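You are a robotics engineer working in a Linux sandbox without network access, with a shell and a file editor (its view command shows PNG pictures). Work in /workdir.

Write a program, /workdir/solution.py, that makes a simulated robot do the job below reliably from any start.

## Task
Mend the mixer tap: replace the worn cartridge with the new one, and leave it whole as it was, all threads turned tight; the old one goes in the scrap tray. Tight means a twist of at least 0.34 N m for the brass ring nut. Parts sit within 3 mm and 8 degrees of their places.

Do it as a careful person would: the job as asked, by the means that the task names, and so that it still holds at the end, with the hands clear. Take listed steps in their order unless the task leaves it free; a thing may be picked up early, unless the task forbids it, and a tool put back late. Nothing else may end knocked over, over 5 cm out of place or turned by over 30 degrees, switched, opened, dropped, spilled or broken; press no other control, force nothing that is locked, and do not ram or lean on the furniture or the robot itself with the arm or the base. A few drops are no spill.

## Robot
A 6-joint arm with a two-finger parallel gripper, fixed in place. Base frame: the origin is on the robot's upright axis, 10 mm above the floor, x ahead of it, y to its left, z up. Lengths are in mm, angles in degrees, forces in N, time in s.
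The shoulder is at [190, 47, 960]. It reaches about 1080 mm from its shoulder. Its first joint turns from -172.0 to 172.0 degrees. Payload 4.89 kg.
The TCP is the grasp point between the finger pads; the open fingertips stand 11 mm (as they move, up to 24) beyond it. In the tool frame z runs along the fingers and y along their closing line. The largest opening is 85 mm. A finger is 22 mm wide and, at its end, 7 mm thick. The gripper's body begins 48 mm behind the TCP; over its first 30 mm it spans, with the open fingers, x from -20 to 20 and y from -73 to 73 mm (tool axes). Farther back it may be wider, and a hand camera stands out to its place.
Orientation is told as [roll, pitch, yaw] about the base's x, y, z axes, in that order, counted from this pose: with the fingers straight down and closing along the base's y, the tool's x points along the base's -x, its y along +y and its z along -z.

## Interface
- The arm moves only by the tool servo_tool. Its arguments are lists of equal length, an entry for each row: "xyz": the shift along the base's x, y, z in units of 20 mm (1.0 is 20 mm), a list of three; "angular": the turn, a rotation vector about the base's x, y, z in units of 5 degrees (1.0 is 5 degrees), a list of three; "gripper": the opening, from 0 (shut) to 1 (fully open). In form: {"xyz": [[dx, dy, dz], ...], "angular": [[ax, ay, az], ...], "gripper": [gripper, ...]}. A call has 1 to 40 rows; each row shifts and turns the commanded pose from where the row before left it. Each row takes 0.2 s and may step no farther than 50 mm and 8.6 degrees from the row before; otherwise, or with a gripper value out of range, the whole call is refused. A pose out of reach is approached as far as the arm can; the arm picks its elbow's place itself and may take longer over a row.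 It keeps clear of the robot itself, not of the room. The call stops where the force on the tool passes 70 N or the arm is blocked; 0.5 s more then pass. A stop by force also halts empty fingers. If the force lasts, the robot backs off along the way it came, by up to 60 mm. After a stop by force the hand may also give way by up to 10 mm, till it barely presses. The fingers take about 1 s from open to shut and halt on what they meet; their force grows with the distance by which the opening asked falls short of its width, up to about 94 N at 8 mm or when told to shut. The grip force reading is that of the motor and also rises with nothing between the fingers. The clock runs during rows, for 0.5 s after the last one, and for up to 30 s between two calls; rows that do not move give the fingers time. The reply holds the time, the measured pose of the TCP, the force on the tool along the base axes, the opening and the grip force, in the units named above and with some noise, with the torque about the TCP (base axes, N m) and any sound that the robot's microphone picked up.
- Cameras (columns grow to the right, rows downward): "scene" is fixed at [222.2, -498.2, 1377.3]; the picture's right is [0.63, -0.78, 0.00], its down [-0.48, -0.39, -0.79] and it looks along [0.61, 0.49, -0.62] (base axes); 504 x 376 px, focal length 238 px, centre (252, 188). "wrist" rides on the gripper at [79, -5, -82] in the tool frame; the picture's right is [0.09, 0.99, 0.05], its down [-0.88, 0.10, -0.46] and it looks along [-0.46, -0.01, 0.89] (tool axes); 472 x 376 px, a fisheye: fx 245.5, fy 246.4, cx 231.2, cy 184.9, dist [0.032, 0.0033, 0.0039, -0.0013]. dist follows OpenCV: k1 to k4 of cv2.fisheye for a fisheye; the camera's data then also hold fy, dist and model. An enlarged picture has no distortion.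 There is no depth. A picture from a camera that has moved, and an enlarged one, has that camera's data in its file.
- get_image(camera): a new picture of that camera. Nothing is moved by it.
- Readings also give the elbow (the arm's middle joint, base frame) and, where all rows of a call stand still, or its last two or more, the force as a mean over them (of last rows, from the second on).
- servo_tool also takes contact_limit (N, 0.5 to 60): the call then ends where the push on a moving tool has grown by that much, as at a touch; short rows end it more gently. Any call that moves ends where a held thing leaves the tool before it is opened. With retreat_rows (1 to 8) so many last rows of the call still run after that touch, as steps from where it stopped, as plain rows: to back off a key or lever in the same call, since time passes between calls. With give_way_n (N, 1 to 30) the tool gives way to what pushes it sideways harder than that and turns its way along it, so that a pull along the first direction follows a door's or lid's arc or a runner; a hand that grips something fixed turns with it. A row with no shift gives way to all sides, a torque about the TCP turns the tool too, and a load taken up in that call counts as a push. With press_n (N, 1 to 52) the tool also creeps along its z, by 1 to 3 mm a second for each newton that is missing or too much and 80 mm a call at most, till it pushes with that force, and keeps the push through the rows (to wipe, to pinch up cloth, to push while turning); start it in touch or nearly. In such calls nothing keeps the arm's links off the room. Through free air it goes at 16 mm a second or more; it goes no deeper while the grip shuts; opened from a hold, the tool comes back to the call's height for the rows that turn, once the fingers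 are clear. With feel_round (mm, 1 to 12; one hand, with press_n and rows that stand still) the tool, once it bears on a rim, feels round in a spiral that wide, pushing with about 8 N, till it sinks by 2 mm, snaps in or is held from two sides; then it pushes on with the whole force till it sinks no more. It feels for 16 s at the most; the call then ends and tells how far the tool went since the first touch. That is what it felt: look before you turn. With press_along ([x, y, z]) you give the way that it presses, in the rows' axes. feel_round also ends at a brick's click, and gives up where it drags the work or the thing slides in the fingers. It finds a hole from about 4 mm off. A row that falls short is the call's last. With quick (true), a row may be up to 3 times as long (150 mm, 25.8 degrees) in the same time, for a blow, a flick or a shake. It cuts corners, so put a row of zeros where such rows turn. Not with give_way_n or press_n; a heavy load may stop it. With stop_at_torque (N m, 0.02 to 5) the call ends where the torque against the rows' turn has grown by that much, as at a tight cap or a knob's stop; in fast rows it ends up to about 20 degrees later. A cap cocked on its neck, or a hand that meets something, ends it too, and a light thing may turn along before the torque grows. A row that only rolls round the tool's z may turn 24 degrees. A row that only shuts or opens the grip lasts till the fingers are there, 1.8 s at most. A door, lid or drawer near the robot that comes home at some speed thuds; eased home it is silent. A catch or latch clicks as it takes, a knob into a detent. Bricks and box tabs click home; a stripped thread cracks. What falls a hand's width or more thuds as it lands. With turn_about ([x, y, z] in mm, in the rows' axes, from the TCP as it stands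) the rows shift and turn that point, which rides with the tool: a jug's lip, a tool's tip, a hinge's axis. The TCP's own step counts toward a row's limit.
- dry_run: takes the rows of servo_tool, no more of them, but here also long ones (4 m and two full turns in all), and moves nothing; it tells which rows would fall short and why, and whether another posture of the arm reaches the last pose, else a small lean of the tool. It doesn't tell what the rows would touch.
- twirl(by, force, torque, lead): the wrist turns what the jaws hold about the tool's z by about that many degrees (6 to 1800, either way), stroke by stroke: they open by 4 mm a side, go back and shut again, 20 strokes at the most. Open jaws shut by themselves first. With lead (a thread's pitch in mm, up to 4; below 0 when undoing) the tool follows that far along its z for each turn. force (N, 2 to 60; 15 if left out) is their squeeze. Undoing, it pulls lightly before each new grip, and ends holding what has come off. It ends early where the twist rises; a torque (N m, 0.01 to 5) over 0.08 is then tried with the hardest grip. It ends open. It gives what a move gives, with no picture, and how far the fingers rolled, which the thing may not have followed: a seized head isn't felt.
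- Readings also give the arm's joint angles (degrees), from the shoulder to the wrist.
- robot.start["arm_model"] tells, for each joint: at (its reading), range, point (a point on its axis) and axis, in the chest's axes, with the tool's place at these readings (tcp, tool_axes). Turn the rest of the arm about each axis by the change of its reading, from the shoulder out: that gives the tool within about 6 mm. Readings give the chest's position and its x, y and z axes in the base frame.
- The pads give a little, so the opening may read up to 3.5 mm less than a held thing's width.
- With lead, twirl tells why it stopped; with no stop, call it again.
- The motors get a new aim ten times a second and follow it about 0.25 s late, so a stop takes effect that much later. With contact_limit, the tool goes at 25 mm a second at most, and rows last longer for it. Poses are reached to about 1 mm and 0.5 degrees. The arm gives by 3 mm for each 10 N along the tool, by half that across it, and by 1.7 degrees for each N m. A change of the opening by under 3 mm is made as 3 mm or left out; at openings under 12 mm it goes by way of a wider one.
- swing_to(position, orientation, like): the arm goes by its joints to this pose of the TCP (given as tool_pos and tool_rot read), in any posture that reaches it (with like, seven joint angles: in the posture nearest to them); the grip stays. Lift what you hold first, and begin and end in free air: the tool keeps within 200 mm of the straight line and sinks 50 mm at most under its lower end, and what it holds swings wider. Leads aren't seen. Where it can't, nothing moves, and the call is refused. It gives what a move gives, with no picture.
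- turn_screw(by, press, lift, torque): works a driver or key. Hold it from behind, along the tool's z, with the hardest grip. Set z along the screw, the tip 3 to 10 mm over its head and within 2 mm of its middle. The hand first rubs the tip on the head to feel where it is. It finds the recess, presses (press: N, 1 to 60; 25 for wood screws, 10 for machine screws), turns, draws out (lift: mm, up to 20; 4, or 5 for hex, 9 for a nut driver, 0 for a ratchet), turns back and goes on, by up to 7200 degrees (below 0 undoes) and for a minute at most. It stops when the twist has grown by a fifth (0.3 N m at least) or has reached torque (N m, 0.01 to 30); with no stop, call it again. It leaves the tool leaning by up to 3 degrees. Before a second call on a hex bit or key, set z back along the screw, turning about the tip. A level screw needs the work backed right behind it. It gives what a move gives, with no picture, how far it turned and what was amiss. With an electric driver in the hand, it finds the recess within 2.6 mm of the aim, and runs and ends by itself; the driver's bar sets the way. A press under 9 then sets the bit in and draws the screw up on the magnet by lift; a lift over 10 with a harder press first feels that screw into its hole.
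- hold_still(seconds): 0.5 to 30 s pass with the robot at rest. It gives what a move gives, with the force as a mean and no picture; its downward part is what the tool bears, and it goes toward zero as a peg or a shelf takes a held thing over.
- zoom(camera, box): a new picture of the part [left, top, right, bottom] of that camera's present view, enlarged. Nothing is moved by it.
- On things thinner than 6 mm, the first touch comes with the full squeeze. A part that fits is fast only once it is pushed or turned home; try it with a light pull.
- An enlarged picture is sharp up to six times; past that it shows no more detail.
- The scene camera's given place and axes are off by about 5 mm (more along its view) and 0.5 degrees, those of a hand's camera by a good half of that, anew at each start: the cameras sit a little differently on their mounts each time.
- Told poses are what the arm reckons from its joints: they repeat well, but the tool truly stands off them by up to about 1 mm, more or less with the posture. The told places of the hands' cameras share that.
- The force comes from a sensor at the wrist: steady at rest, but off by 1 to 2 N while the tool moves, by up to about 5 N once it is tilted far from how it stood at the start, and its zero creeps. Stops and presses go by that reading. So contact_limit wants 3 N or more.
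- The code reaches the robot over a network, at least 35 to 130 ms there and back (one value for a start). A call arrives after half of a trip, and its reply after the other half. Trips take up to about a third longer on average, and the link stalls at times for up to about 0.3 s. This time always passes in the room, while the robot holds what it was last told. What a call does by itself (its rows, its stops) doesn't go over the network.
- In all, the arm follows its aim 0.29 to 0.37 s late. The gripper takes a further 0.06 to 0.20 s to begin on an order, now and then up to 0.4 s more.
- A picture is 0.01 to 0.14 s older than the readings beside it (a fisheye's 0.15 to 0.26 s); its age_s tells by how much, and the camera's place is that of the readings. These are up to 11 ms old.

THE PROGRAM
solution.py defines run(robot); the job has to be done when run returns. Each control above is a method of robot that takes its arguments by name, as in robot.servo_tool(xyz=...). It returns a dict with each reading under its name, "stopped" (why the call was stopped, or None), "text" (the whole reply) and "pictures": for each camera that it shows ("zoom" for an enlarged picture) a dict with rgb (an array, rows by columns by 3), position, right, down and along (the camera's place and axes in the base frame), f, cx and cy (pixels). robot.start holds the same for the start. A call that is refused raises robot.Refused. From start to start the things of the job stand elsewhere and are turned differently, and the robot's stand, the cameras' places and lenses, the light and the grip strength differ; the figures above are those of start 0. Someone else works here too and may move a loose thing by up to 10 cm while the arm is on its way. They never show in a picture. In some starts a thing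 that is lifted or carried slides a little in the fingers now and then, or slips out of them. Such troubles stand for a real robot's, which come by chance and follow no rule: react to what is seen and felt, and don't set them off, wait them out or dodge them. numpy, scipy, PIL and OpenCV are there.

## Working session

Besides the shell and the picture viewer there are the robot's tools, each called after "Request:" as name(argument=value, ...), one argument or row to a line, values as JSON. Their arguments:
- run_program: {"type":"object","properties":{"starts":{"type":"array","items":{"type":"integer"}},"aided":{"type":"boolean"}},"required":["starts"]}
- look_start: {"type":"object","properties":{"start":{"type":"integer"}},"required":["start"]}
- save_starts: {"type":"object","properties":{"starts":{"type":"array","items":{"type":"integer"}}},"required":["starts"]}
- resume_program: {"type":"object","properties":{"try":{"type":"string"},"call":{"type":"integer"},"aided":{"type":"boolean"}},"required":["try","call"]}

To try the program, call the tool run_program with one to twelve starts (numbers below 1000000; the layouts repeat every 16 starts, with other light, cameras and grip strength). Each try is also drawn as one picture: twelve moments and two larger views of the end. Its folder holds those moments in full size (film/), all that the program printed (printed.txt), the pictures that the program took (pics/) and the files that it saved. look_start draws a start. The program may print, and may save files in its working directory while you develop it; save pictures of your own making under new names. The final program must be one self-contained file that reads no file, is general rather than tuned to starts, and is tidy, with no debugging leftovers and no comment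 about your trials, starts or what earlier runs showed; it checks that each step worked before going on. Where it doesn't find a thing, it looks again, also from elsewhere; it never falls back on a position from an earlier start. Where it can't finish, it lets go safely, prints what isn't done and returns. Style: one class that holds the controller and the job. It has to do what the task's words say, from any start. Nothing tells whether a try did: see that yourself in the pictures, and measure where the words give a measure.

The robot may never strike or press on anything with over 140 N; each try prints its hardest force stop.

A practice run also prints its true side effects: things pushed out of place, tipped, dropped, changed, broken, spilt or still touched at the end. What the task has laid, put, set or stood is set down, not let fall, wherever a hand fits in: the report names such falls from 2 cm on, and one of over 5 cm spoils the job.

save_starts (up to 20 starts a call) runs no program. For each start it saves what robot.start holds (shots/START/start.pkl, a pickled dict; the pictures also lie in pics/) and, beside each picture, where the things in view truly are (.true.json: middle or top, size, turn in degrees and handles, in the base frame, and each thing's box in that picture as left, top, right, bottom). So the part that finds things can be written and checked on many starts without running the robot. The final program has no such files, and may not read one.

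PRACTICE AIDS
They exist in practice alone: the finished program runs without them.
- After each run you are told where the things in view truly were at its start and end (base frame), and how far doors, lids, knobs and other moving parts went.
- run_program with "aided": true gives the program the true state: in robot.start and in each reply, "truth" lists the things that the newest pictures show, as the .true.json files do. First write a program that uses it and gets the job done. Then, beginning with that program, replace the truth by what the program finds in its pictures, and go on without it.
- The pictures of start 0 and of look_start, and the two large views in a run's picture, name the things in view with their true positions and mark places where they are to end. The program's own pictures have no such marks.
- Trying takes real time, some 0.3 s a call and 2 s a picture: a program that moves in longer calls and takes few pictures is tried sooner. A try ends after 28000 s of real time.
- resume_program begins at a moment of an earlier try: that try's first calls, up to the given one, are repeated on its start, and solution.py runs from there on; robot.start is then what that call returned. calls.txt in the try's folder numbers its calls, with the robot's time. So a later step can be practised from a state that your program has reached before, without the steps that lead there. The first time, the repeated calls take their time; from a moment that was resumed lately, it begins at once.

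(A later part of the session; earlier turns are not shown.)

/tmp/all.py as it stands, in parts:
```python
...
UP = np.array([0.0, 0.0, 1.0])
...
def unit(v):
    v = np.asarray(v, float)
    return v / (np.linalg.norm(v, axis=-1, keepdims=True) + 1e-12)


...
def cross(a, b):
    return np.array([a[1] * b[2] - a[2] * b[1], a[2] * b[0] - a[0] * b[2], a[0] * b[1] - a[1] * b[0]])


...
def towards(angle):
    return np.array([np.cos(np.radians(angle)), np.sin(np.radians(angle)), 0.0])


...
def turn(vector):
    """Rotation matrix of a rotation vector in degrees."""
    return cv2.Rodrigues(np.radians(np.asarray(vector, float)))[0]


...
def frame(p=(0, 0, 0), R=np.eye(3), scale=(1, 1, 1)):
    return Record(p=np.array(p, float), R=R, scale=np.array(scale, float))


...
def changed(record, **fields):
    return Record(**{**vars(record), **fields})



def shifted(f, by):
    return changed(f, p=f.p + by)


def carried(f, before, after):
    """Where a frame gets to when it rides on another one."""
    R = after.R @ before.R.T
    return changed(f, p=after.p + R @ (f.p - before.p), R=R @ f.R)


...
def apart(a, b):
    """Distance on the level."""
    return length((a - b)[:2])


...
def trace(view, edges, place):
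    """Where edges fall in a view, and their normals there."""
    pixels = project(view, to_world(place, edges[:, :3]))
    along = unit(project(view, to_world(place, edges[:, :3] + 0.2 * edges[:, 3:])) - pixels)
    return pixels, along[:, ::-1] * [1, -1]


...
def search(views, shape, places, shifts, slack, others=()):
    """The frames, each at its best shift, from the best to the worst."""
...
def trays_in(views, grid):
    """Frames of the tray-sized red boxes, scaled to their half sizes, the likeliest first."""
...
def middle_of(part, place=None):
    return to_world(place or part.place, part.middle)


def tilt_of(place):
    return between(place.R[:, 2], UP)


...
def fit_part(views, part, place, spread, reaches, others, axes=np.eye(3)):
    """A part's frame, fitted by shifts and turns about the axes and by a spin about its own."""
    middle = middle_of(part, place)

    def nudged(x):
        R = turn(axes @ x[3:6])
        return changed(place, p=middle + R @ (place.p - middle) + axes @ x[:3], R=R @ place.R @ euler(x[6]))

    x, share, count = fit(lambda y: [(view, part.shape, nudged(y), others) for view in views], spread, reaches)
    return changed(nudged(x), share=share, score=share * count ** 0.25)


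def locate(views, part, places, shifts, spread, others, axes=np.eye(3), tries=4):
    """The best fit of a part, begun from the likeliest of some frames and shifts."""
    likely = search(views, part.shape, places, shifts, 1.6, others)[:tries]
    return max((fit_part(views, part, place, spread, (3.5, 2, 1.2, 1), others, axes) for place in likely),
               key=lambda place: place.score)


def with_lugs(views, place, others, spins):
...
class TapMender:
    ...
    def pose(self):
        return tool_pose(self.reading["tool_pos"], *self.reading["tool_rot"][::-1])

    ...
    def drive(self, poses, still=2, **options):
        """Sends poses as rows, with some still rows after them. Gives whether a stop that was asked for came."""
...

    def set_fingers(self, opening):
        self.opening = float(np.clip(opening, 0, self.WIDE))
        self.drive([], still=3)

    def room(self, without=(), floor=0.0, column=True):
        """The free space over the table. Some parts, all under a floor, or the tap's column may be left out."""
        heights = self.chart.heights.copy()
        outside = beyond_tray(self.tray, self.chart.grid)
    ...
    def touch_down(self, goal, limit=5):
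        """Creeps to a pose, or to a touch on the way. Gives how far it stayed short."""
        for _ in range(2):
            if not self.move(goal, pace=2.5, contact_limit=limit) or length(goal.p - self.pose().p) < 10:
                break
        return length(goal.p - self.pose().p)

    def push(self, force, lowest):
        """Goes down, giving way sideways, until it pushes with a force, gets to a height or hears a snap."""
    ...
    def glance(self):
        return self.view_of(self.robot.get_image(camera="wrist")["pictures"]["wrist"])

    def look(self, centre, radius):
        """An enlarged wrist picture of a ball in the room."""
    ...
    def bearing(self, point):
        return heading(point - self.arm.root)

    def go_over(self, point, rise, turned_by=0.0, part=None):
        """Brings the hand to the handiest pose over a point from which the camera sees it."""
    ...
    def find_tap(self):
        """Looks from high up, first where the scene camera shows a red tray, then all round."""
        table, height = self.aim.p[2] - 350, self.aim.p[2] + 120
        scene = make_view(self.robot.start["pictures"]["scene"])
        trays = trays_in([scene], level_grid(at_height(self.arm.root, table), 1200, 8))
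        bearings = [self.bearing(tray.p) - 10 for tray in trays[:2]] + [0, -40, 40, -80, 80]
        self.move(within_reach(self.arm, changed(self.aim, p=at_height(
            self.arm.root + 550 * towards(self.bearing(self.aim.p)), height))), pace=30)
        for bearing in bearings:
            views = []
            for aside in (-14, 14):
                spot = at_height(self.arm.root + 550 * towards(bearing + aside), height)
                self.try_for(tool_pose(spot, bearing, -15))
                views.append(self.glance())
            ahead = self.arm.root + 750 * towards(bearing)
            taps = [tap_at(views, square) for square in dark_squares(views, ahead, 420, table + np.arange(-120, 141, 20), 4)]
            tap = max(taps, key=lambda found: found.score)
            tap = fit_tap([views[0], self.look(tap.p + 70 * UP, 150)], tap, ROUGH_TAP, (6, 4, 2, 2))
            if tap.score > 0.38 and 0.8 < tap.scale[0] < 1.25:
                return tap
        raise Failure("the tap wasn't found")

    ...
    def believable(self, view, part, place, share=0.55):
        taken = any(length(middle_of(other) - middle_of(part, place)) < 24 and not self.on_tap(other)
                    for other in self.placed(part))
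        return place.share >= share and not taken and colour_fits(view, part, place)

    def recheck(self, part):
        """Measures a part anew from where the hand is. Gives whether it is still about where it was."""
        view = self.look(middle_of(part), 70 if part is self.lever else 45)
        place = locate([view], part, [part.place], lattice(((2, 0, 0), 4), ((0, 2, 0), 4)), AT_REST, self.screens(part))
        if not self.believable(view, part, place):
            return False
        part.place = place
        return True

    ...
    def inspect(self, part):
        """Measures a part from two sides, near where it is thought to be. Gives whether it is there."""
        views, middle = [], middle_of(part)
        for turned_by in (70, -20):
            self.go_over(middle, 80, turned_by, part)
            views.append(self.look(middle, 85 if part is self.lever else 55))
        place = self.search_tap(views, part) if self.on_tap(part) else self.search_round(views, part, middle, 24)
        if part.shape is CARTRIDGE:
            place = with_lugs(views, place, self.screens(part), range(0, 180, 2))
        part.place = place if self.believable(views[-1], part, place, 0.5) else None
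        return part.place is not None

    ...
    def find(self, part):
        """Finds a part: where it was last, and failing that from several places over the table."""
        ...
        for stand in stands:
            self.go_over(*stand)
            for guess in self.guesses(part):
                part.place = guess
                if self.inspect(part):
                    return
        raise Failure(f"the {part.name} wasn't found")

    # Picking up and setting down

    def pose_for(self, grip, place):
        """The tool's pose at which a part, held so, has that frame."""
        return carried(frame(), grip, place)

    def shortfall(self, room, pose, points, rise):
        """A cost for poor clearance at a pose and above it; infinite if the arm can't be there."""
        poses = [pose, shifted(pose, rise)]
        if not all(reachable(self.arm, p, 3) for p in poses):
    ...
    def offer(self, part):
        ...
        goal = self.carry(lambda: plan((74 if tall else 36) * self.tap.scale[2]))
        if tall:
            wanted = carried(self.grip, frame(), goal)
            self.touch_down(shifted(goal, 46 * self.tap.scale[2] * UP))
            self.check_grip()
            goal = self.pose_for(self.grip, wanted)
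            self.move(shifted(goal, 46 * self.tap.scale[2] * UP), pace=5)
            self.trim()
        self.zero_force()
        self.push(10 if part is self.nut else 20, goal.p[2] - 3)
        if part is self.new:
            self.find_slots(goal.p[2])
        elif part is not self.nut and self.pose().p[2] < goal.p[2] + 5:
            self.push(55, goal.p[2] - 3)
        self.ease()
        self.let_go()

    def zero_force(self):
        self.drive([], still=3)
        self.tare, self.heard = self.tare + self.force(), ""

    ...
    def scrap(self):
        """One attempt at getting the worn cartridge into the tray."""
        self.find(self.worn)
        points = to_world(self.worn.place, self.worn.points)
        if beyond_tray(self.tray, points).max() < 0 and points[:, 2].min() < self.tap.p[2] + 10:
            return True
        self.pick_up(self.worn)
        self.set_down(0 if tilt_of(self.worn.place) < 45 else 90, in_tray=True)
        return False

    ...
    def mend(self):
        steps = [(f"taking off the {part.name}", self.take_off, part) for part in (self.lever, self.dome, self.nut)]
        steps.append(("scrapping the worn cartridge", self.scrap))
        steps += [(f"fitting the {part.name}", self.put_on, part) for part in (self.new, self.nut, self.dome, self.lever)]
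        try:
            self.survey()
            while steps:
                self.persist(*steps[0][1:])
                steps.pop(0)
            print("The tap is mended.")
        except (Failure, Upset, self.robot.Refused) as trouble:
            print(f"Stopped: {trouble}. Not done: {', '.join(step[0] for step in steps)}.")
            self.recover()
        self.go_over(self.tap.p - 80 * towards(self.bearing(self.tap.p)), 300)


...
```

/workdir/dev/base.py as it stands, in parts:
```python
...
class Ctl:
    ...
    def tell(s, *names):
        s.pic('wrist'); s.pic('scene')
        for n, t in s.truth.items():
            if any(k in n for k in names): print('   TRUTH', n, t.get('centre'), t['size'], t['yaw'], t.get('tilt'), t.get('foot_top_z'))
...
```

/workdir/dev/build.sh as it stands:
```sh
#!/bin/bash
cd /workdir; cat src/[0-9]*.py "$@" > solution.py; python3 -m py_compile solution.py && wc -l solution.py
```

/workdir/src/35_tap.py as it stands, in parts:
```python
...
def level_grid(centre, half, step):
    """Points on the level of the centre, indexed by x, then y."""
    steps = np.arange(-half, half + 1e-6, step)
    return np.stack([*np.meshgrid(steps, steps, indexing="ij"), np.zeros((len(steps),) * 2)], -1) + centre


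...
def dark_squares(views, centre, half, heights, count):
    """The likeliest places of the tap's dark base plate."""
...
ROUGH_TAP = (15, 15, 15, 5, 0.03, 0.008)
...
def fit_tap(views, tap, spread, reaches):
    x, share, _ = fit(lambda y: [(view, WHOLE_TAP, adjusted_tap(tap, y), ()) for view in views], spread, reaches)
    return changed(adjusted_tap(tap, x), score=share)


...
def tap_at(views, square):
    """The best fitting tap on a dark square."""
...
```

```bash
cd /workdir; cat > dev/edit.py <<'EOF'
import glob
def sub(old,new,count=1):
    hits=[f for f in sorted(glob.glob('/workdir/src/*.py'))+['/workdir/dev/trace.py'] if old in open(f).read()]
    assert len(hits)==1,(len(hits),old[:60]); s=open(hits[0]).read(); assert count==0 or s.count(old)==count,(s.count(old),old[:60])
    open(hits[0],'w').write(s.replace(old,new))
def redef(name,new):
    import re
    for f in sorted(glob.glob('/workdir/src/*.py')):
        s=open(f).read(); m=re.search(r'^( *)def '+name+r'\(',s,re.M)
        if m:
            ind=len(m.group(1)); e=re.search(r'\n\n+(?= {0,%d}\S)'%ind,s[m.start():]); end=m.start()+e.start() if e else len(s.rstrip('\n'))
            if new: s=s[:m.start()]+new.strip('\n')+s[end:]
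            else: s=s[:m.start()].rstrip('\n')+s[end:]
            open(f,'w').write(s); return
    raise KeyError(name)
EOF
python3 - <<'EOF'
exec(open('/workdir/dev/edit.py').read())
sub('''            taps = [tap_at(views, square) for square in dark_squares(views, ahead, 420, table + np.arange(-120, 141, 20), 4)]
            tap = max(taps, key=lambda found: found.score)
            tap = fit_tap([views[0], self.look(tap.p + 70 * UP, 150)], tap, ROUGH_TAP, (6, 4, 2, 2))
            if tap.score > 0.38 and 0.8 < tap.scale[0] < 1.25:
                return tap
''','''            for square in dark_squares(views, ahead, 420, table + np.arange(-120, 141, 20), 3):
                tap = tap_at(views, square)
                if tap.score > 0.37:
                    return tap
''')
redef('set_fingers','''
    def set_fingers(self, opening):
        wider, self.opening = opening > self.opening, float(np.clip(opening, 0, self.WIDE))
        self.drive([], still=3)
        if wider:
            self.aim = self.pose()
''')
sub('''    return changed(nudged(x), share=share, score=share * count ** 0.25)
''','''    return changed(nudged(x), share=share, score=share * count ** 0.25)


def squared_up(part, place):
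    """The frame, made upright if it is so to within what a picture can tell."""
    if tilt_of(place) > 2.5:
        return place
    middle = frame(middle_of(part, place))
    return carried(place, middle, changed(middle, R=turn(unit(cross(place.R[:, 2], UP)) * tilt_of(place))))
''')
sub("part.place = place if self.believable(views[-1], part, place, 0.5) else None","part.place = squared_up(part, place) if self.believable(views[-1], part, place, 0.5) else None")
sub("        part.place = place\n        return True","        part.place = squared_up(part, place)\n        return True")
sub("""        self.zero_force()
        self.push(10 if""","""        self.zero_force()
        self.touch_down(shifted(goal, 6 * UP), 4)
        self.push(10 if""")
sub("""        self.find(self.worn)
        points""","""        self.find_tray()
        self.find(self.worn)
        points""")
sub('''    # Picking up and setting down
''','''    def find_tray(self):
        """Measures the tray anew, since it is loose too."""
        self.set_fingers(self.WIDE)
        for rise, turned_by in ((170, 0), (280, 60), (280, -60)):
            self.go_over(self.tray.p, rise, turned_by)
            for tray in trays_in([self.glance()], level_grid(self.tray.p, 220, 3))[:1]:
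                if np.abs(np.sort(tray.scale) - np.sort(self.tray.scale)).max() < 9:
                    self.tray = tray if apart(tray.p, self.tray.p) > 7 else self.tray
                    return

    # Picking up and setting down
''')
sub("""        self.go_over(self.tap.p - 80 * towards(self.bearing(self.tap.p)), 300)""","""        if self.tray:
            self.go_over(self.tap.p - 80 * towards(self.bearing(self.tap.p)), 300)""")
EOF
dev/build.sh dev/trace.py
```

```text
1855 solution.py
```

Request:
run_program(
  starts=[1,2,3,4,5,6,7,8,9,10,11,12],
  aided=true,
)

```text
start 1: the program ran to its end; ended at 802 s after 384 calls; force stops 0; side effects: none; picture: runs/019_start1/film.png
truly, at the start (base frame, mm): new cartridge middle [888.0, -405.0, 706.0], turned 177.0 degrees; chrome dome middle [868.0, -277.0, 759.0], turned -90.0 degrees; tap lever middle [839.0, -277.0, 797.0], turned -90.0 degrees; scrap top [819.0, -58.0, 676.0], turned -53.0 degrees
truly, at the end (base frame, mm): chrome dome middle [868.0, -277.0, 759.0], turned -77.0 degrees; tap lever middle [839.0, -277.0, 797.0], turned -90.0 degrees; worn cartridge middle [820.0, -53.0, 710.0], turned -75.0 degrees; scrap top [819.0, -58.0, 676.0], turned -53.0 degrees; warm light bulb box middle [788.0, -494.0, 723.0], turned 69.0 degrees; scrap tray middle [819.0, -58.0, 686.0], turned -53.0 degrees; leaflet middle [1099.0, -182.0, 794.0], turned -76.0 degrees
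The tap is mended.
calls 384 pics 80 real 764

start 2: the program ran to its end; ended at 192 s after 92 calls; force stops 0; side effects: none; picture: runs/019_start2/film.png
truly, at the start (base frame, mm): new cartridge middle [848.0, -347.0, 776.0], turned -172.0 degrees; chrome dome middle [728.0, -351.0, 839.0], turned -91.0 degrees; tap lever middle [694.0, -350.0, 883.0], turned -91.0 degrees; scrap top [720.0, -43.0, 741.0], turned -82.0 degrees
truly, at the end (base frame, mm): new cartridge middle [848.0, -347.0, 776.0], turned -172.0 degrees; brass ring nut middle [728.0, -351.0, 838.0], turned 111.0 degrees; chrome dome middle [568.0, -425.0, 758.0], turned -89.0 degrees; tap lever middle [654.0, -507.0, 755.0], turned -90.0 degrees; worn cartridge middle [728.0, -351.0, 847.0], turned -91.0 degrees; scrap top [720.0, -43.0, 741.0], turned -82.0 degrees; scrap tray middle [720.0, -43.0, 751.0], turned -82.0 degrees; leaflet middle [1041.0, -367.0, 874.0], turned -101.0 degrees
Stopped: there is no room to turn the ring nut. Not done: taking off the ring nut, scrapping the worn cartridge, fitting the new cartridge, fitting the ring nut, fitting the dome, fitting the lever.
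calls 92 pics 32 real 178

start 3: the program ran to its end; ended at 6 s after 4 calls; force stops 0; side effects: none; picture: runs/019_start3/film.png
truly, at the start (base frame, mm): new cartridge middle [28.0, -814.0, 872.0], turned 175.0 degrees; chrome dome middle [195.0, -736.0, 934.0], turned -140.0 degrees; tap lever middle [173.0, -710.0, 978.0], turned -140.0 degrees; scrap top [405.0, -557.0, 836.0], turned -180.0 degrees
truly, at the end (base frame, mm): new cartridge middle [28.0, -814.0, 872.0], turned 175.0 degrees; chrome dome middle [195.0, -736.0, 934.0], turned -140.0 degrees; tap lever middle [173.0, -710.0, 978.0], turned -140.0 degrees; scrap top [405.0, -557.0, 836.0], turned -180.0 degrees
Stopped: out of reach. Not done: taking off the lever, taking off the dome, taking off the ring nut, scrapping the worn cartridge, fitting the new cartridge, fitting the ring nut, fitting the dome, fitting the lever.
calls 4 pics 0 real 3

start 4: the program ran to its end; ended at 925 s after 470 calls; force stops 0; side effects: none; picture: runs/019_start4/film.png
truly, at the start (base frame, mm): new cartridge middle [708.0, 91.0, 692.0], turned -11.0 degrees; chrome dome middle [667.0, 307.0, 751.0], turned -47.0 degrees; tap lever middle [644.0, 286.0, 793.0], turned -47.0 degrees; scrap top [482.0, 443.0, 658.0], turned -35.0 degrees
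truly, at the end (base frame, mm): chrome dome middle [667.0, 307.0, 751.0], turned -47.0 degrees; tap lever middle [643.0, 286.0, 793.0], turned -48.0 degrees; worn cartridge middle [481.0, 446.0, 696.0], turned 22.0 degrees; scrap top [482.0, 443.0, 658.0], turned -35.0 degrees; scrap tray middle [482.0, 443.0, 667.0], turned -35.0 degrees; leaflet middle [909.0, 390.0, 776.0], turned -38.0 degrees
The tap is mended.
calls 470 pics 80 real 887

start 5: the program ran to its end; ended at 764 s after 379 calls; force stops 0; side effects: none; picture: runs/019_start5/film.png
truly, at the start (base frame, mm): new cartridge middle [978.0, -161.0, 682.0], turned -79.0 degrees; chrome dome middle [851.0, -225.0, 737.0], turned -91.0 degrees; tap lever middle [822.0, -225.0, 776.0], turned -91.0 degrees; scrap top [886.0, -11.0, 650.0], turned -68.0 degrees
truly, at the end (base frame, mm): chrome dome middle [851.0, -225.0, 737.0], turned -104.0 degrees; tap lever middle [822.0, -224.0, 776.0], turned -92.0 degrees; worn cartridge middle [887.0, -7.0, 686.0], turned -73.0 degrees; scrap top [886.0, -11.0, 650.0], turned -68.0 degrees; scrap tray middle [886.0, -11.0, 660.0], turned -68.0 degrees; leaflet middle [1122.0, -225.0, 769.0], turned -95.0 degrees
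The tap is mended.
calls 379 pics 78 real 739

start 6: the program ran to its end; ended at 787 s after 388 calls; force stops 0; side effects: none; picture: runs/019_start6/film.png
truly, at the start (base frame, mm): new cartridge middle [835.0, -343.0, 869.0], turned -45.0 degrees; chrome dome middle [824.0, -214.0, 932.0], turned -90.0 degrees; tap lever middle [790.0, -214.0, 973.0], turned -90.0 degrees; scrap top [826.0, -1.0, 834.0], turned -102.0 degrees
truly, at the end (base frame, mm): chrome dome middle [824.0, -214.0, 930.0], turned -108.0 degrees; tap lever middle [790.0, -213.0, 973.0], turned -91.0 degrees; worn cartridge middle [829.0, 2.0, 873.0], turned -88.0 degrees; scrap top [826.0, -1.0, 834.0], turned -102.0 degrees; scrap tray middle [826.0, -1.0, 844.0], turned -102.0 degrees; leaflet middle [1121.0, -154.0, 973.0], turned -81.0 degrees
The tap is mended.
calls 388 pics 79 real 731

start 7: the program ran to its end; ended at 851 s after 426 calls; force stops 0; side effects: none; picture: runs/019_start7/film.png
truly, at the start (base frame, mm): new cartridge middle [682.0, -378.0, 722.0], turned 136.0 degrees; chrome dome middle [791.0, -218.0, 779.0], turned -89.0 degrees; tap lever middle [761.0, -219.0, 819.0], turned -89.0 degrees; scrap top [780.0, 8.0, 689.0], turned -112.0 degrees; stain powder tub middle [883.0, 233.0, 747.0], turned 148.0 degrees
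truly, at the end (base frame, mm): chrome dome middle [791.0, -218.0, 779.0], turned -103.0 degrees; tap lever middle [761.0, -218.0, 819.0], turned -90.0 degrees; worn cartridge middle [781.0, 11.0, 726.0], turned -89.0 degrees; scrap top [781.0, 7.0, 689.0], turned -112.0 degrees; leaflet middle [984.0, -286.0, 820.0], turned -99.0 degrees; scrap tray middle [781.0, 7.0, 699.0], turned -112.0 degrees
The tap is mended.
calls 426 pics 77 real 813

start 8: the program ran to its end; ended at 184 s after 91 calls; force stops 0; side effects: none; picture: runs/019_start8/film.png
truly, at the start (base frame, mm): new cartridge middle [856.0, -470.0, 798.0], turned 158.0 degrees; chrome dome middle [821.0, -303.0, 851.0], turned -93.0 degrees; tap lever middle [792.0, -302.0, 888.0], turned -93.0 degrees; scrap top [741.0, -24.0, 768.0], turned -56.0 degrees; scrap tray middle [741.0, -24.0, 778.0], turned -56.0 degrees
truly, at the end (base frame, mm): new cartridge middle [856.0, -470.0, 798.0], turned 158.0 degrees; brass ring nut middle [821.0, -303.0, 849.0], turned -93.0 degrees; chrome dome middle [666.0, -534.0, 782.0], turned -90.0 degrees; tap lever middle [706.0, -444.0, 779.0], turned -90.0 degrees; worn cartridge middle [821.0, -303.0, 857.0], turned -93.0 degrees; scrap top [741.0, -24.0, 768.0], turned -56.0 degrees; scrap tray middle [741.0, -24.0, 778.0], turned -56.0 degrees; leaflet middle [1111.0, -301.0, 888.0], turned -80.0 degrees
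Stopped: there is no room to turn the ring nut. Not done: taking off the ring nut, scrapping the worn cartridge, fitting the new cartridge, fitting the ring nut, fitting the dome, fitting the lever.
calls 91 pics 32 real 174

start 9: the program ran to its end; ended at 783 s after 362 calls; force stops 0; side effects: none; picture: runs/019_start9/film.png
truly, at the start (base frame, mm): new cartridge middle [715.0, -322.0, 676.0], turned -92.0 degrees; chrome dome middle [814.0, -216.0, 731.0], turned -85.0 degrees; tap lever middle [783.0, -219.0, 770.0], turned -85.0 degrees; scrap top [789.0, 45.0, 644.0], turned -99.0 degrees; tropical insect spray can middle [648.0, -161.0, 709.0], turned 37.0 degrees
truly, at the end (base frame, mm): chrome dome middle [814.0, -216.0, 731.0], turned -84.0 degrees; tap lever middle [784.0, -219.0, 770.0], turned -84.0 degrees; worn cartridge middle [789.0, 47.0, 679.0], turned -74.0 degrees; scrap top [789.0, 45.0, 644.0], turned -99.0 degrees; tropical insect spray can middle [648.0, -161.0, 709.0], turned 37.0 degrees; scrap tray middle [789.0, 45.0, 653.0], turned -99.0 degrees; leaflet middle [1081.0, -163.0, 755.0], turned -87.0 degrees
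The tap is mended.
calls 362 pics 78 real 755

start 10: the program ran to its end; ended at 337 s after 143 calls; force stops 0; side effects: none; picture: runs/019_start10/film.png
truly, at the start (base frame, mm): new cartridge middle [848.0, -200.0, 693.0], turned -166.0 degrees; chrome dome middle [793.0, -101.0, 747.0], turned -87.0 degrees; tap lever middle [762.0, -103.0, 786.0], turned -87.0 degrees; scrap top [630.0, 16.0, 662.0], turned -87.0 degrees; scrap tray middle [630.0, 16.0, 672.0], turned -87.0 degrees
truly, at the end (base frame, mm): new cartridge middle [848.0, -200.0, 693.0], turned -166.0 degrees; chrome dome middle [793.0, -101.0, 747.0], turned -87.0 degrees; tap lever middle [886.0, -326.0, 676.0], turned -42.0 degrees; worn cartridge middle [794.0, -101.0, 754.0], turned -87.0 degrees; scrap top [630.0, 16.0, 662.0], turned -87.0 degrees; mint foot cream tube middle [848.0, 51.0, 719.0], turned 159.0 degrees; scrap tray middle [630.0, 16.0, 672.0], turned -87.0 degrees; leaflet middle [1036.0, -124.0, 777.0], turned -101.0 degrees
Trying again: there is no room to set the lever down
Trying again: there is no room to grasp the lever
Trying again: there is no room to grasp the lever
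Trying again: there is no room to grasp the lever
Trying again: there is no room to grasp the lever
Trying again: there is no room to grasp the lever
Trying again: there is no room to grasp the lever
Trying again: there is no room to grasp the lever
Trying again: there is no room to grasp the lever
Trying again: there is no room to grasp the lever
Trying again: there is no room to grasp the lever
Trying again: there is no room to grasp the lever
Stopped: it didn't work in several attempts. Not done: taking off the lever, taking off the dome, taking off the ring nut, scrapping the worn cartridge, fitting the new cartridge, fitting the ring nut, fitting the dome, fitting the lever.
calls 143 pics 52 real 350

start 11: the program ran to its end; ended at 409 s after 157 calls; force stops 0; side effects: none; picture: runs/019_start11/film.png
truly, at the start (base frame, mm): new cartridge middle [785.0, -380.0, 819.0], turned 99.0 degrees; chrome dome middle [821.0, -234.0, 879.0], turned -93.0 degrees; tap lever middle [788.0, -232.0, 922.0], turned -93.0 degrees; scrap top [716.0, 47.0, 784.0], turned -48.0 degrees; scrap tray middle [716.0, 47.0, 794.0], turned -48.0 degrees
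truly, at the end (base frame, mm): new cartridge middle [785.0, -380.0, 819.0], turned 99.0 degrees; chrome dome middle [821.0, -234.0, 879.0], turned -93.0 degrees; tap lever middle [177.0, -34.0, 65.0], turned 86.0 degrees; worn cartridge middle [821.0, -234.0, 887.0], turned -93.0 degrees; scrap top [716.0, 47.0, 784.0], turned -48.0 degrees; scrap tray middle [716.0, 47.0, 794.0], turned -48.0 degrees; tropical insect spray can middle [920.0, -532.0, 859.0], turned 56.0 degrees
Trying again: there is no room to set the lever down
Trying again: there is no room to look
Trying again: there is no room to look
Trying again: there is no room to look
Trying again: there is no room to look
Trying again: there is no room to look
Trying again: there is no room to look
Trying again: there is no room to look
Trying again: there is no room to look
Trying again: there is no room to look
Trying again: there is no room to look
Trying again: there is no room to look
Stopped: it didn't work in several attempts. Not done: taking off the lever, taking off the dome, taking off the ring nut, scrapping the worn cartridge, fitting the new cartridge, fitting the ring nut, fitting the dome, fitting the lever.
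calls 157 pics 69 real 504

start 12: the program ran to its end; ended at 217 s after 99 calls; force stops 0; side effects: none; picture: runs/019_start12/film.png
truly, at the start (base frame, mm): new cartridge middle [816.0, -418.0, 843.0], turned 163.0 degrees; chrome dome middle [788.0, -321.0, 903.0], turned -86.0 degrees; tap lever middle [755.0, -324.0, 945.0], turned -86.0 degrees; scrap top [766.0, -77.0, 809.0], turned -109.0 degrees; scrap tray middle [766.0, -77.0, 820.0], turned -109.0 degrees
truly, at the end (base frame, mm): new cartridge middle [816.0, -418.0, 843.0], turned 163.0 degrees; brass ring nut middle [788.0, -321.0, 902.0], turned -165.0 degrees; chrome dome middle [648.0, -421.0, 825.0], turned -75.0 degrees; tap lever middle [628.0, -526.0, 822.0], turned -108.0 degrees; worn cartridge middle [789.0, -322.0, 911.0], turned -86.0 degrees; scrap top [766.0, -77.0, 809.0], turned -109.0 degrees; scrap tray middle [766.0, -77.0, 820.0], turned -109.0 degrees; leaflet middle [1037.0, -249.0, 953.0], turned -93.0 degrees; hair dye box middle [717.0, -603.0, 893.0], turned 44.0 degrees
Stopped: there is no room to turn the ring nut. Not done: taking off the ring nut, scrapping the worn cartridge, fitting the new cartridge, fitting the ring nut, fitting the dome, fitting the lever.
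calls 99 pics 39 real 236
```

```bash
cd /workdir && ls && wc -l src/*.py dev/*.py && ls runs 2>/dev/null | tail -20
```

```text
__pycache__
dev
pics
runs
shots
solution.py
src
start0
    98 src/10_geometry.py
   106 src/20_shapes.py
    75 src/22_parts.py
    80 src/25_arm.py
   210 src/30_views.py
    83 src/35_tap.py
   111 src/40_table.py
   107 src/45_room.py
   126 src/50_find.py
   261 src/60_control.py
   277 src/70_handling.py
   251 src/80_job.py
   113 dev/a1.py
    73 dev/base.py
    44 dev/c1.py
    21 dev/e1.py
    20 dev/e10.py
    16 dev/e11.py
    19 dev/e2.py
    24 dev/e3.py
    19 dev/e4.py
    17 dev/e5.py
    35 dev/e6.py
    23 dev/e7.py
    35 dev/e8.py
    41 dev/e9.py
    15 dev/edit.py
    54 dev/geo.py
    51 dev/geofit.py
    47 dev/lib.py
    14 dev/mont.py
    11 dev/t_tap.py
    70 dev/trace.py
  2547 total
017_start26
017_start27
017_start28
017_start29
017_start30
017_start31
018_start0
018_start2
019_start1
019_start10
019_start11
019_start12
019_start2
019_start3
019_start4
019_start5
019_start6
019_start7
019_start8
019_start9
```

```bash
cd /workdir && cat src/60_control.py
```

```text
# ------------------------------------------------------------------ the job

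class Upset(Exception):
    """A move didn't go as planned; its step can be tried again."""


class Failure(Exception):
    """The job can't be finished."""


class TapMender:
    """Takes the tap apart, changes its cartridge and puts it together again."""

    WIDE = 85.0
    SQUEEZE = 4.5
    ATTEMPTS = 12
    THREAD = 1.5
    TIGHT = 0.7

    def __init__(self, robot):
        self.robot = robot
        self.reading = robot.start
        self.arm = measure_arm(robot.start)
        self.aim = self.pose()
        self.opening = self.WIDE
        self.lens = make_view(robot.start["pictures"]["wrist"], self.aim, self.WIDE)
        self.eye = to_local(self.aim, self.lens.eye)
        self.mount = np.zeros(6)
        self.tare = np.zeros(3)
        self.heard = ""
        self.tap = self.tray = self.chart = self.held = self.grip = None
        any_way = range(0, 360, 15)
        self.lever = make_part("lever", LEVER, SEAT["lever"], (0,), (22, 0, 24.1))
        self.dome = make_part("dome", DOME, SEAT["dome"], any_way, (25.4, 4, 33), (25.4, 0, 33))
        self.nut = make_part("ring nut", NUT, SEAT["nut"], any_way, (22.85, 0, 24))
        self.worn, self.new = make_cartridge("worn cartridge"), make_cartridge("new cartridge")
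        self.parts = [self.lever, self.dome, self.nut, self.worn, self.new]

    # Moving

    def pose(self):
        return tool_pose(self.reading["tool_pos"], *self.reading["tool_rot"][::-1])

    def force(self):
        return np.array(self.reading.get("mean force") or self.reading["ft_force"]) - self.tare

    def hand(self, opening=None):
        return whole_hand(2 * round(min(opening or self.opening, self.WIDE) / 2), tuple(self.eye.round()))

    def note(self, reply):
        """Takes in a reply; gives why its call fell short, if it did."""
        self.reading = reply
        self.heard += "".join(row for row in reply["text"].splitlines() if "heard" in row)
        stop = reply["stopped"] or ("out of reach" if "out of reach" in reply["text"] else None)
        if stop:
            self.aim = self.pose()
        return stop

    def drive(self, poses, still=2, **options):
        """Sends poses as rows, with some still rows after them. Gives whether a stop that was asked for came."""
        poses = [self.aim, *poses]
        poses += poses[-1:] * still
        for first in range(0, len(poses) - 1, 40):
            rows = list(zip(poses[first:], poses[first + 1:first + 41]))
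            reply = self.robot.servo_tool(xyz=[((b.p - a.p) / 20).tolist() for a, b in rows],
                                          angular=[(turn_between(a, b) / 5).tolist() for a, b in rows],
                                          gripper=[float(self.opening / self.WIDE)] * len(rows), **options)
            self.aim = frame(rows[-1][1].p, rows[-1][1].R)
            stop = self.note(reply)
            if stop and "asked" in stop:
                return True
            if stop:
                raise Upset(stop)
        return False

    def move(self, *goals, pace=25, **options):
        poses = [self.aim]
        for goal in goals:
            poses += steps_to(self.arm, poses[-1], goal, pace)
        return self.drive(poses[1:], **options)

    def trim(self, slack=0.4):
        """In free air, takes up what the tool stands off its aim."""
        for _ in range(3):
            goal, now = self.aim, self.pose()
            if length(goal.p - now.p) < slack and length(turn_between(now, goal)) < 0.6:
                return
            self.aim = now
            self.move(goal)

    def set_fingers(self, opening):
        wider, self.opening = opening > self.opening, float(np.clip(opening, 0, self.WIDE))
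        self.drive([], still=3)
        if wider:
            self.aim = self.pose()

    def room(self, without=(), floor=0.0, column=True):
        """The free space over the table. Some parts, all under a floor, or the tap's column may be left out."""
        heights = self.chart.heights.copy()
        outside = beyond_tray(self.tray, self.chart.grid)
        heights[outside < 0] = np.where(outside > -12, TRAY_RIM, TRAY_FLOOR)[outside < 0]
        points = np.vstack([to_world(self.tap, BODY_POINTS)] + [to_world(p.place, p.points) for p in self.placed(*without)])
        if not column:
            local = to_local(self.tap, points)
            points = points[(np.hypot(local[:, 0], local[:, 1]) > 31) | (local[:, 2] < 50)]
        paint(self.chart, heights, points)
        heights[heights < floor + 3] = 0
        return free_space(self.chart, heights)

    def placed(self, *without):
        return [part for part in self.parts if part.place and not any(part is p for p in (*without, self.held))]

    def load(self, opening=None):
        """Points on the hand and on what it holds."""
        points = self.hand(opening).points
        return np.vstack([points, to_world(self.grip, self.held.points[::3])]) if self.held else points

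    def travel(self, goal):
        if length(goal.p - self.aim.p) < 6 and length(turn_between(self.aim, goal)) < 4:
            self.move(goal)
        else:
            self.move(*route(self.room(), self.arm, self.aim, goal, self.load()), pace=20)
        self.trim(1.2)

    def touch_down(self, goal, limit=5):
        """Creeps to a pose, or to a touch on the way. Gives how far it stayed short."""
        for _ in range(2):
            if not self.move(goal, pace=2.5, contact_limit=limit) or length(goal.p - self.pose().p) < 10:
                break
        return length(goal.p - self.pose().p)

    def push(self, force, lowest):
        """Goes down, giving way sideways, until it pushes with a force, gets to a height or hears a snap."""
        for _ in range(45):
            felt, gap = self.force(), self.pose().p[2] - lowest
            if felt[2] > force or gap < 0.2 or "snap" in self.heard:
                return
            aside = np.clip(felt[:2] / 12, -1, 1) * (length(felt[:2]) > 2)
            self.drive([shifted(self.aim, at_height(aside, -np.clip(min((force - felt[2]) / 3.3, gap + 1), 1, 3.5)))])

    def ease(self):
        """Takes the load off the arm."""
        self.move(self.pose(), pace=5)

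    # Looking

    def view_of(self, picture):
        return remounted(make_view(picture, self.pose(), round(self.reading["grip_width"])), self.mount)

    def glance(self):
        return self.view_of(self.robot.get_image(camera="wrist")["pictures"]["wrist"])

    def look(self, centre, radius):
        """An enlarged wrist picture of a ball in the room."""
        now = self.pose()
        lens = changed(self.lens, eye=to_world(now, self.eye), axes=self.lens.axes @ self.lens.hand.R @ now.R.T)
        pixels = project(lens, centre + radius * unit(lattice(*((axis, 1) for axis in np.eye(3)))))
        size = np.array(lens.rgb.shape[1::-1])
        half = np.clip(np.ptp(pixels, axis=0).max() / 2, 40, size.min() / 2)
        middle = np.clip((pixels.min(0) + pixels.max(0)) / 2, half, size - half)
        box = [int(v) for v in (*(middle - half), *(middle + half))]
        return self.view_of(self.robot.zoom(camera="wrist", box=box)["pictures"]["zoom"])

    def bearing(self, point):
        return heading(point - self.arm.root)

    def go_over(self, point, rise, turned_by=0.0, part=None):
        """Brings the hand to the handiest pose over a point from which the camera sees it."""
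        room, open_room = self.room(), self.room([part])
        options = sorted(itertools.product((0, 30, 60, 100, 150, 210, 280), range(-150, 151, 30)),
                         key=lambda option: option[0] + 0.9 * abs(wrap(option[1] - turned_by)))
        poses = [within_reach(self.arm, tool_pose(point + (rise + extra) * UP, self.bearing(point) + yaw))
                 for extra, yaw in options]
        poses = [p for p in poses if reachable(self.arm, p) and clearance(room, self.arm, p, self.load()) >= 16]
        if not poses:
            raise Upset("there is no room to look")
        self.travel(next((p for p in poses if in_sight(open_room, to_world(p, self.eye), point)), poses[0]))

    def screens(self, part):
        """The known things that may hide a part."""
        return [(BODY, self.tap)] + [(other.shape, other.place) for other in self.placed(part)]

    # Getting to know the workplace

    def find_tap(self):
        """Looks from high up, first where the scene camera shows a red tray, then all round."""
        table, height = self.aim.p[2] - 350, self.aim.p[2] + 120
        scene = make_view(self.robot.start["pictures"]["scene"])
        trays = trays_in([scene], level_grid(at_height(self.arm.root, table), 1200, 8))
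        bearings = [self.bearing(tray.p) - 10 for tray in trays[:2]] + [0, -40, 40, -80, 80]
        self.move(within_reach(self.arm, changed(self.aim, p=at_height(
            self.arm.root + 550 * towards(self.bearing(self.aim.p)), height))), pace=30)
        for bearing in bearings:
            views = []
            for aside in (-14, 14):
                spot = at_height(self.arm.root + 550 * towards(bearing + aside), height)
                self.try_for(tool_pose(spot, bearing, -15))
                views.append(self.glance())
            ahead = self.arm.root + 750 * towards(bearing)
            for square in dark_squares(views, ahead, 420, table + np.arange(-120, 141, 20), 3):
                tap = tap_at(views, square)
                if tap.score > 0.37:
                    return tap
        raise Failure("the tap wasn't found")

    def try_for(self, pose):
        """Goes as near to a viewpoint as the arm can."""
        try:
            self.move(*(within_reach(self.arm, p) for p in steps_to(self.arm, self.aim, pose, 30)), pace=35)
        except Upset as upset:
            if "out of reach" not in str(upset):
                raise
            self.drive([])

    def survey(self):
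        """Measures the tap and the camera's mount, maps the table, and finds the tray and the new cartridge."""
        tap, wide, close = self.find_tap(), [], []
        bearing = self.bearing(tap.p)
        for aside in (210, -210, 0):
            spot = tap.p + euler(bearing) @ (-110, aside, 420)
            self.try_for(tool_pose(spot, bearing, -10))
            wide.append(self.glance())
            close.append(self.look(tap.p + 60 * UP, 135))
        tap = fit_tap(close, tap, ROUGH_TAP, (10, 6, 4, 2, 2))
        self.tap, self.chart = tap, chart_table(wide, tap)
        self.take_stock(wide)
        for turned_by, rise in ((0, 130), (-90, 55), (0, 55), (90, 55)):
            self.go_over(to_world(tap, 148 * UP), rise, turned_by, self.lever)
            wide.append(self.glance())
            close.append(self.look(tap.p + 70 * UP, 100))
        self.tap, self.mount = calibrate(close, tap)
        if self.tap.score < 0.45:
            raise Failure("the tap couldn't be measured")
        wide = [remounted(changed(view, cache={}), self.mount) for view in wide]
        self.chart = chart_table(wide, self.tap)
        self.take_stock(wide)

    def take_stock(self, views):
        """Notes where the things of the job are, and leaves only the other things on the map."""
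        grid, heights = self.chart.grid, self.chart.heights
        for part in (self.lever, self.dome, self.nut, self.worn):
            part.place = self.seat_of(part)
        trays = trays_in(views, level_grid(self.tap.p + 14 * UP, 550, 3))
        if not trays or trays[0].doubt > 0.65:
            raise Failure("the scrap tray wasn't found")
        self.tray = trays[0]
        local = to_local(self.tap, grid)
        heights[(beyond_plate(self.tap, grid) < 20) | (beyond_tray(self.tray, grid) < 16)] = 0
        heights[(abs(local[..., 0] + 60) < 62) & (abs(local[..., 1]) < 24)] = 0
        spot = blue_spot(views, self.chart)
        if spot is not None:
            self.new.place = frame(spot, np.eye(3), self.tap.scale)
            heights[np.linalg.norm(grid - spot, axis=2) < 36] = 0

    def seat_of(self, part, spin=0):
        return frame(to_world(self.tap, part.seat * UP), self.tap.R @ euler(spin), self.tap.scale)

    def on_tap(self, part):
        return apart(middle_of(part), self.tap.p) < 16 and part.place.p[2] > self.tap.p[2] + 45
```

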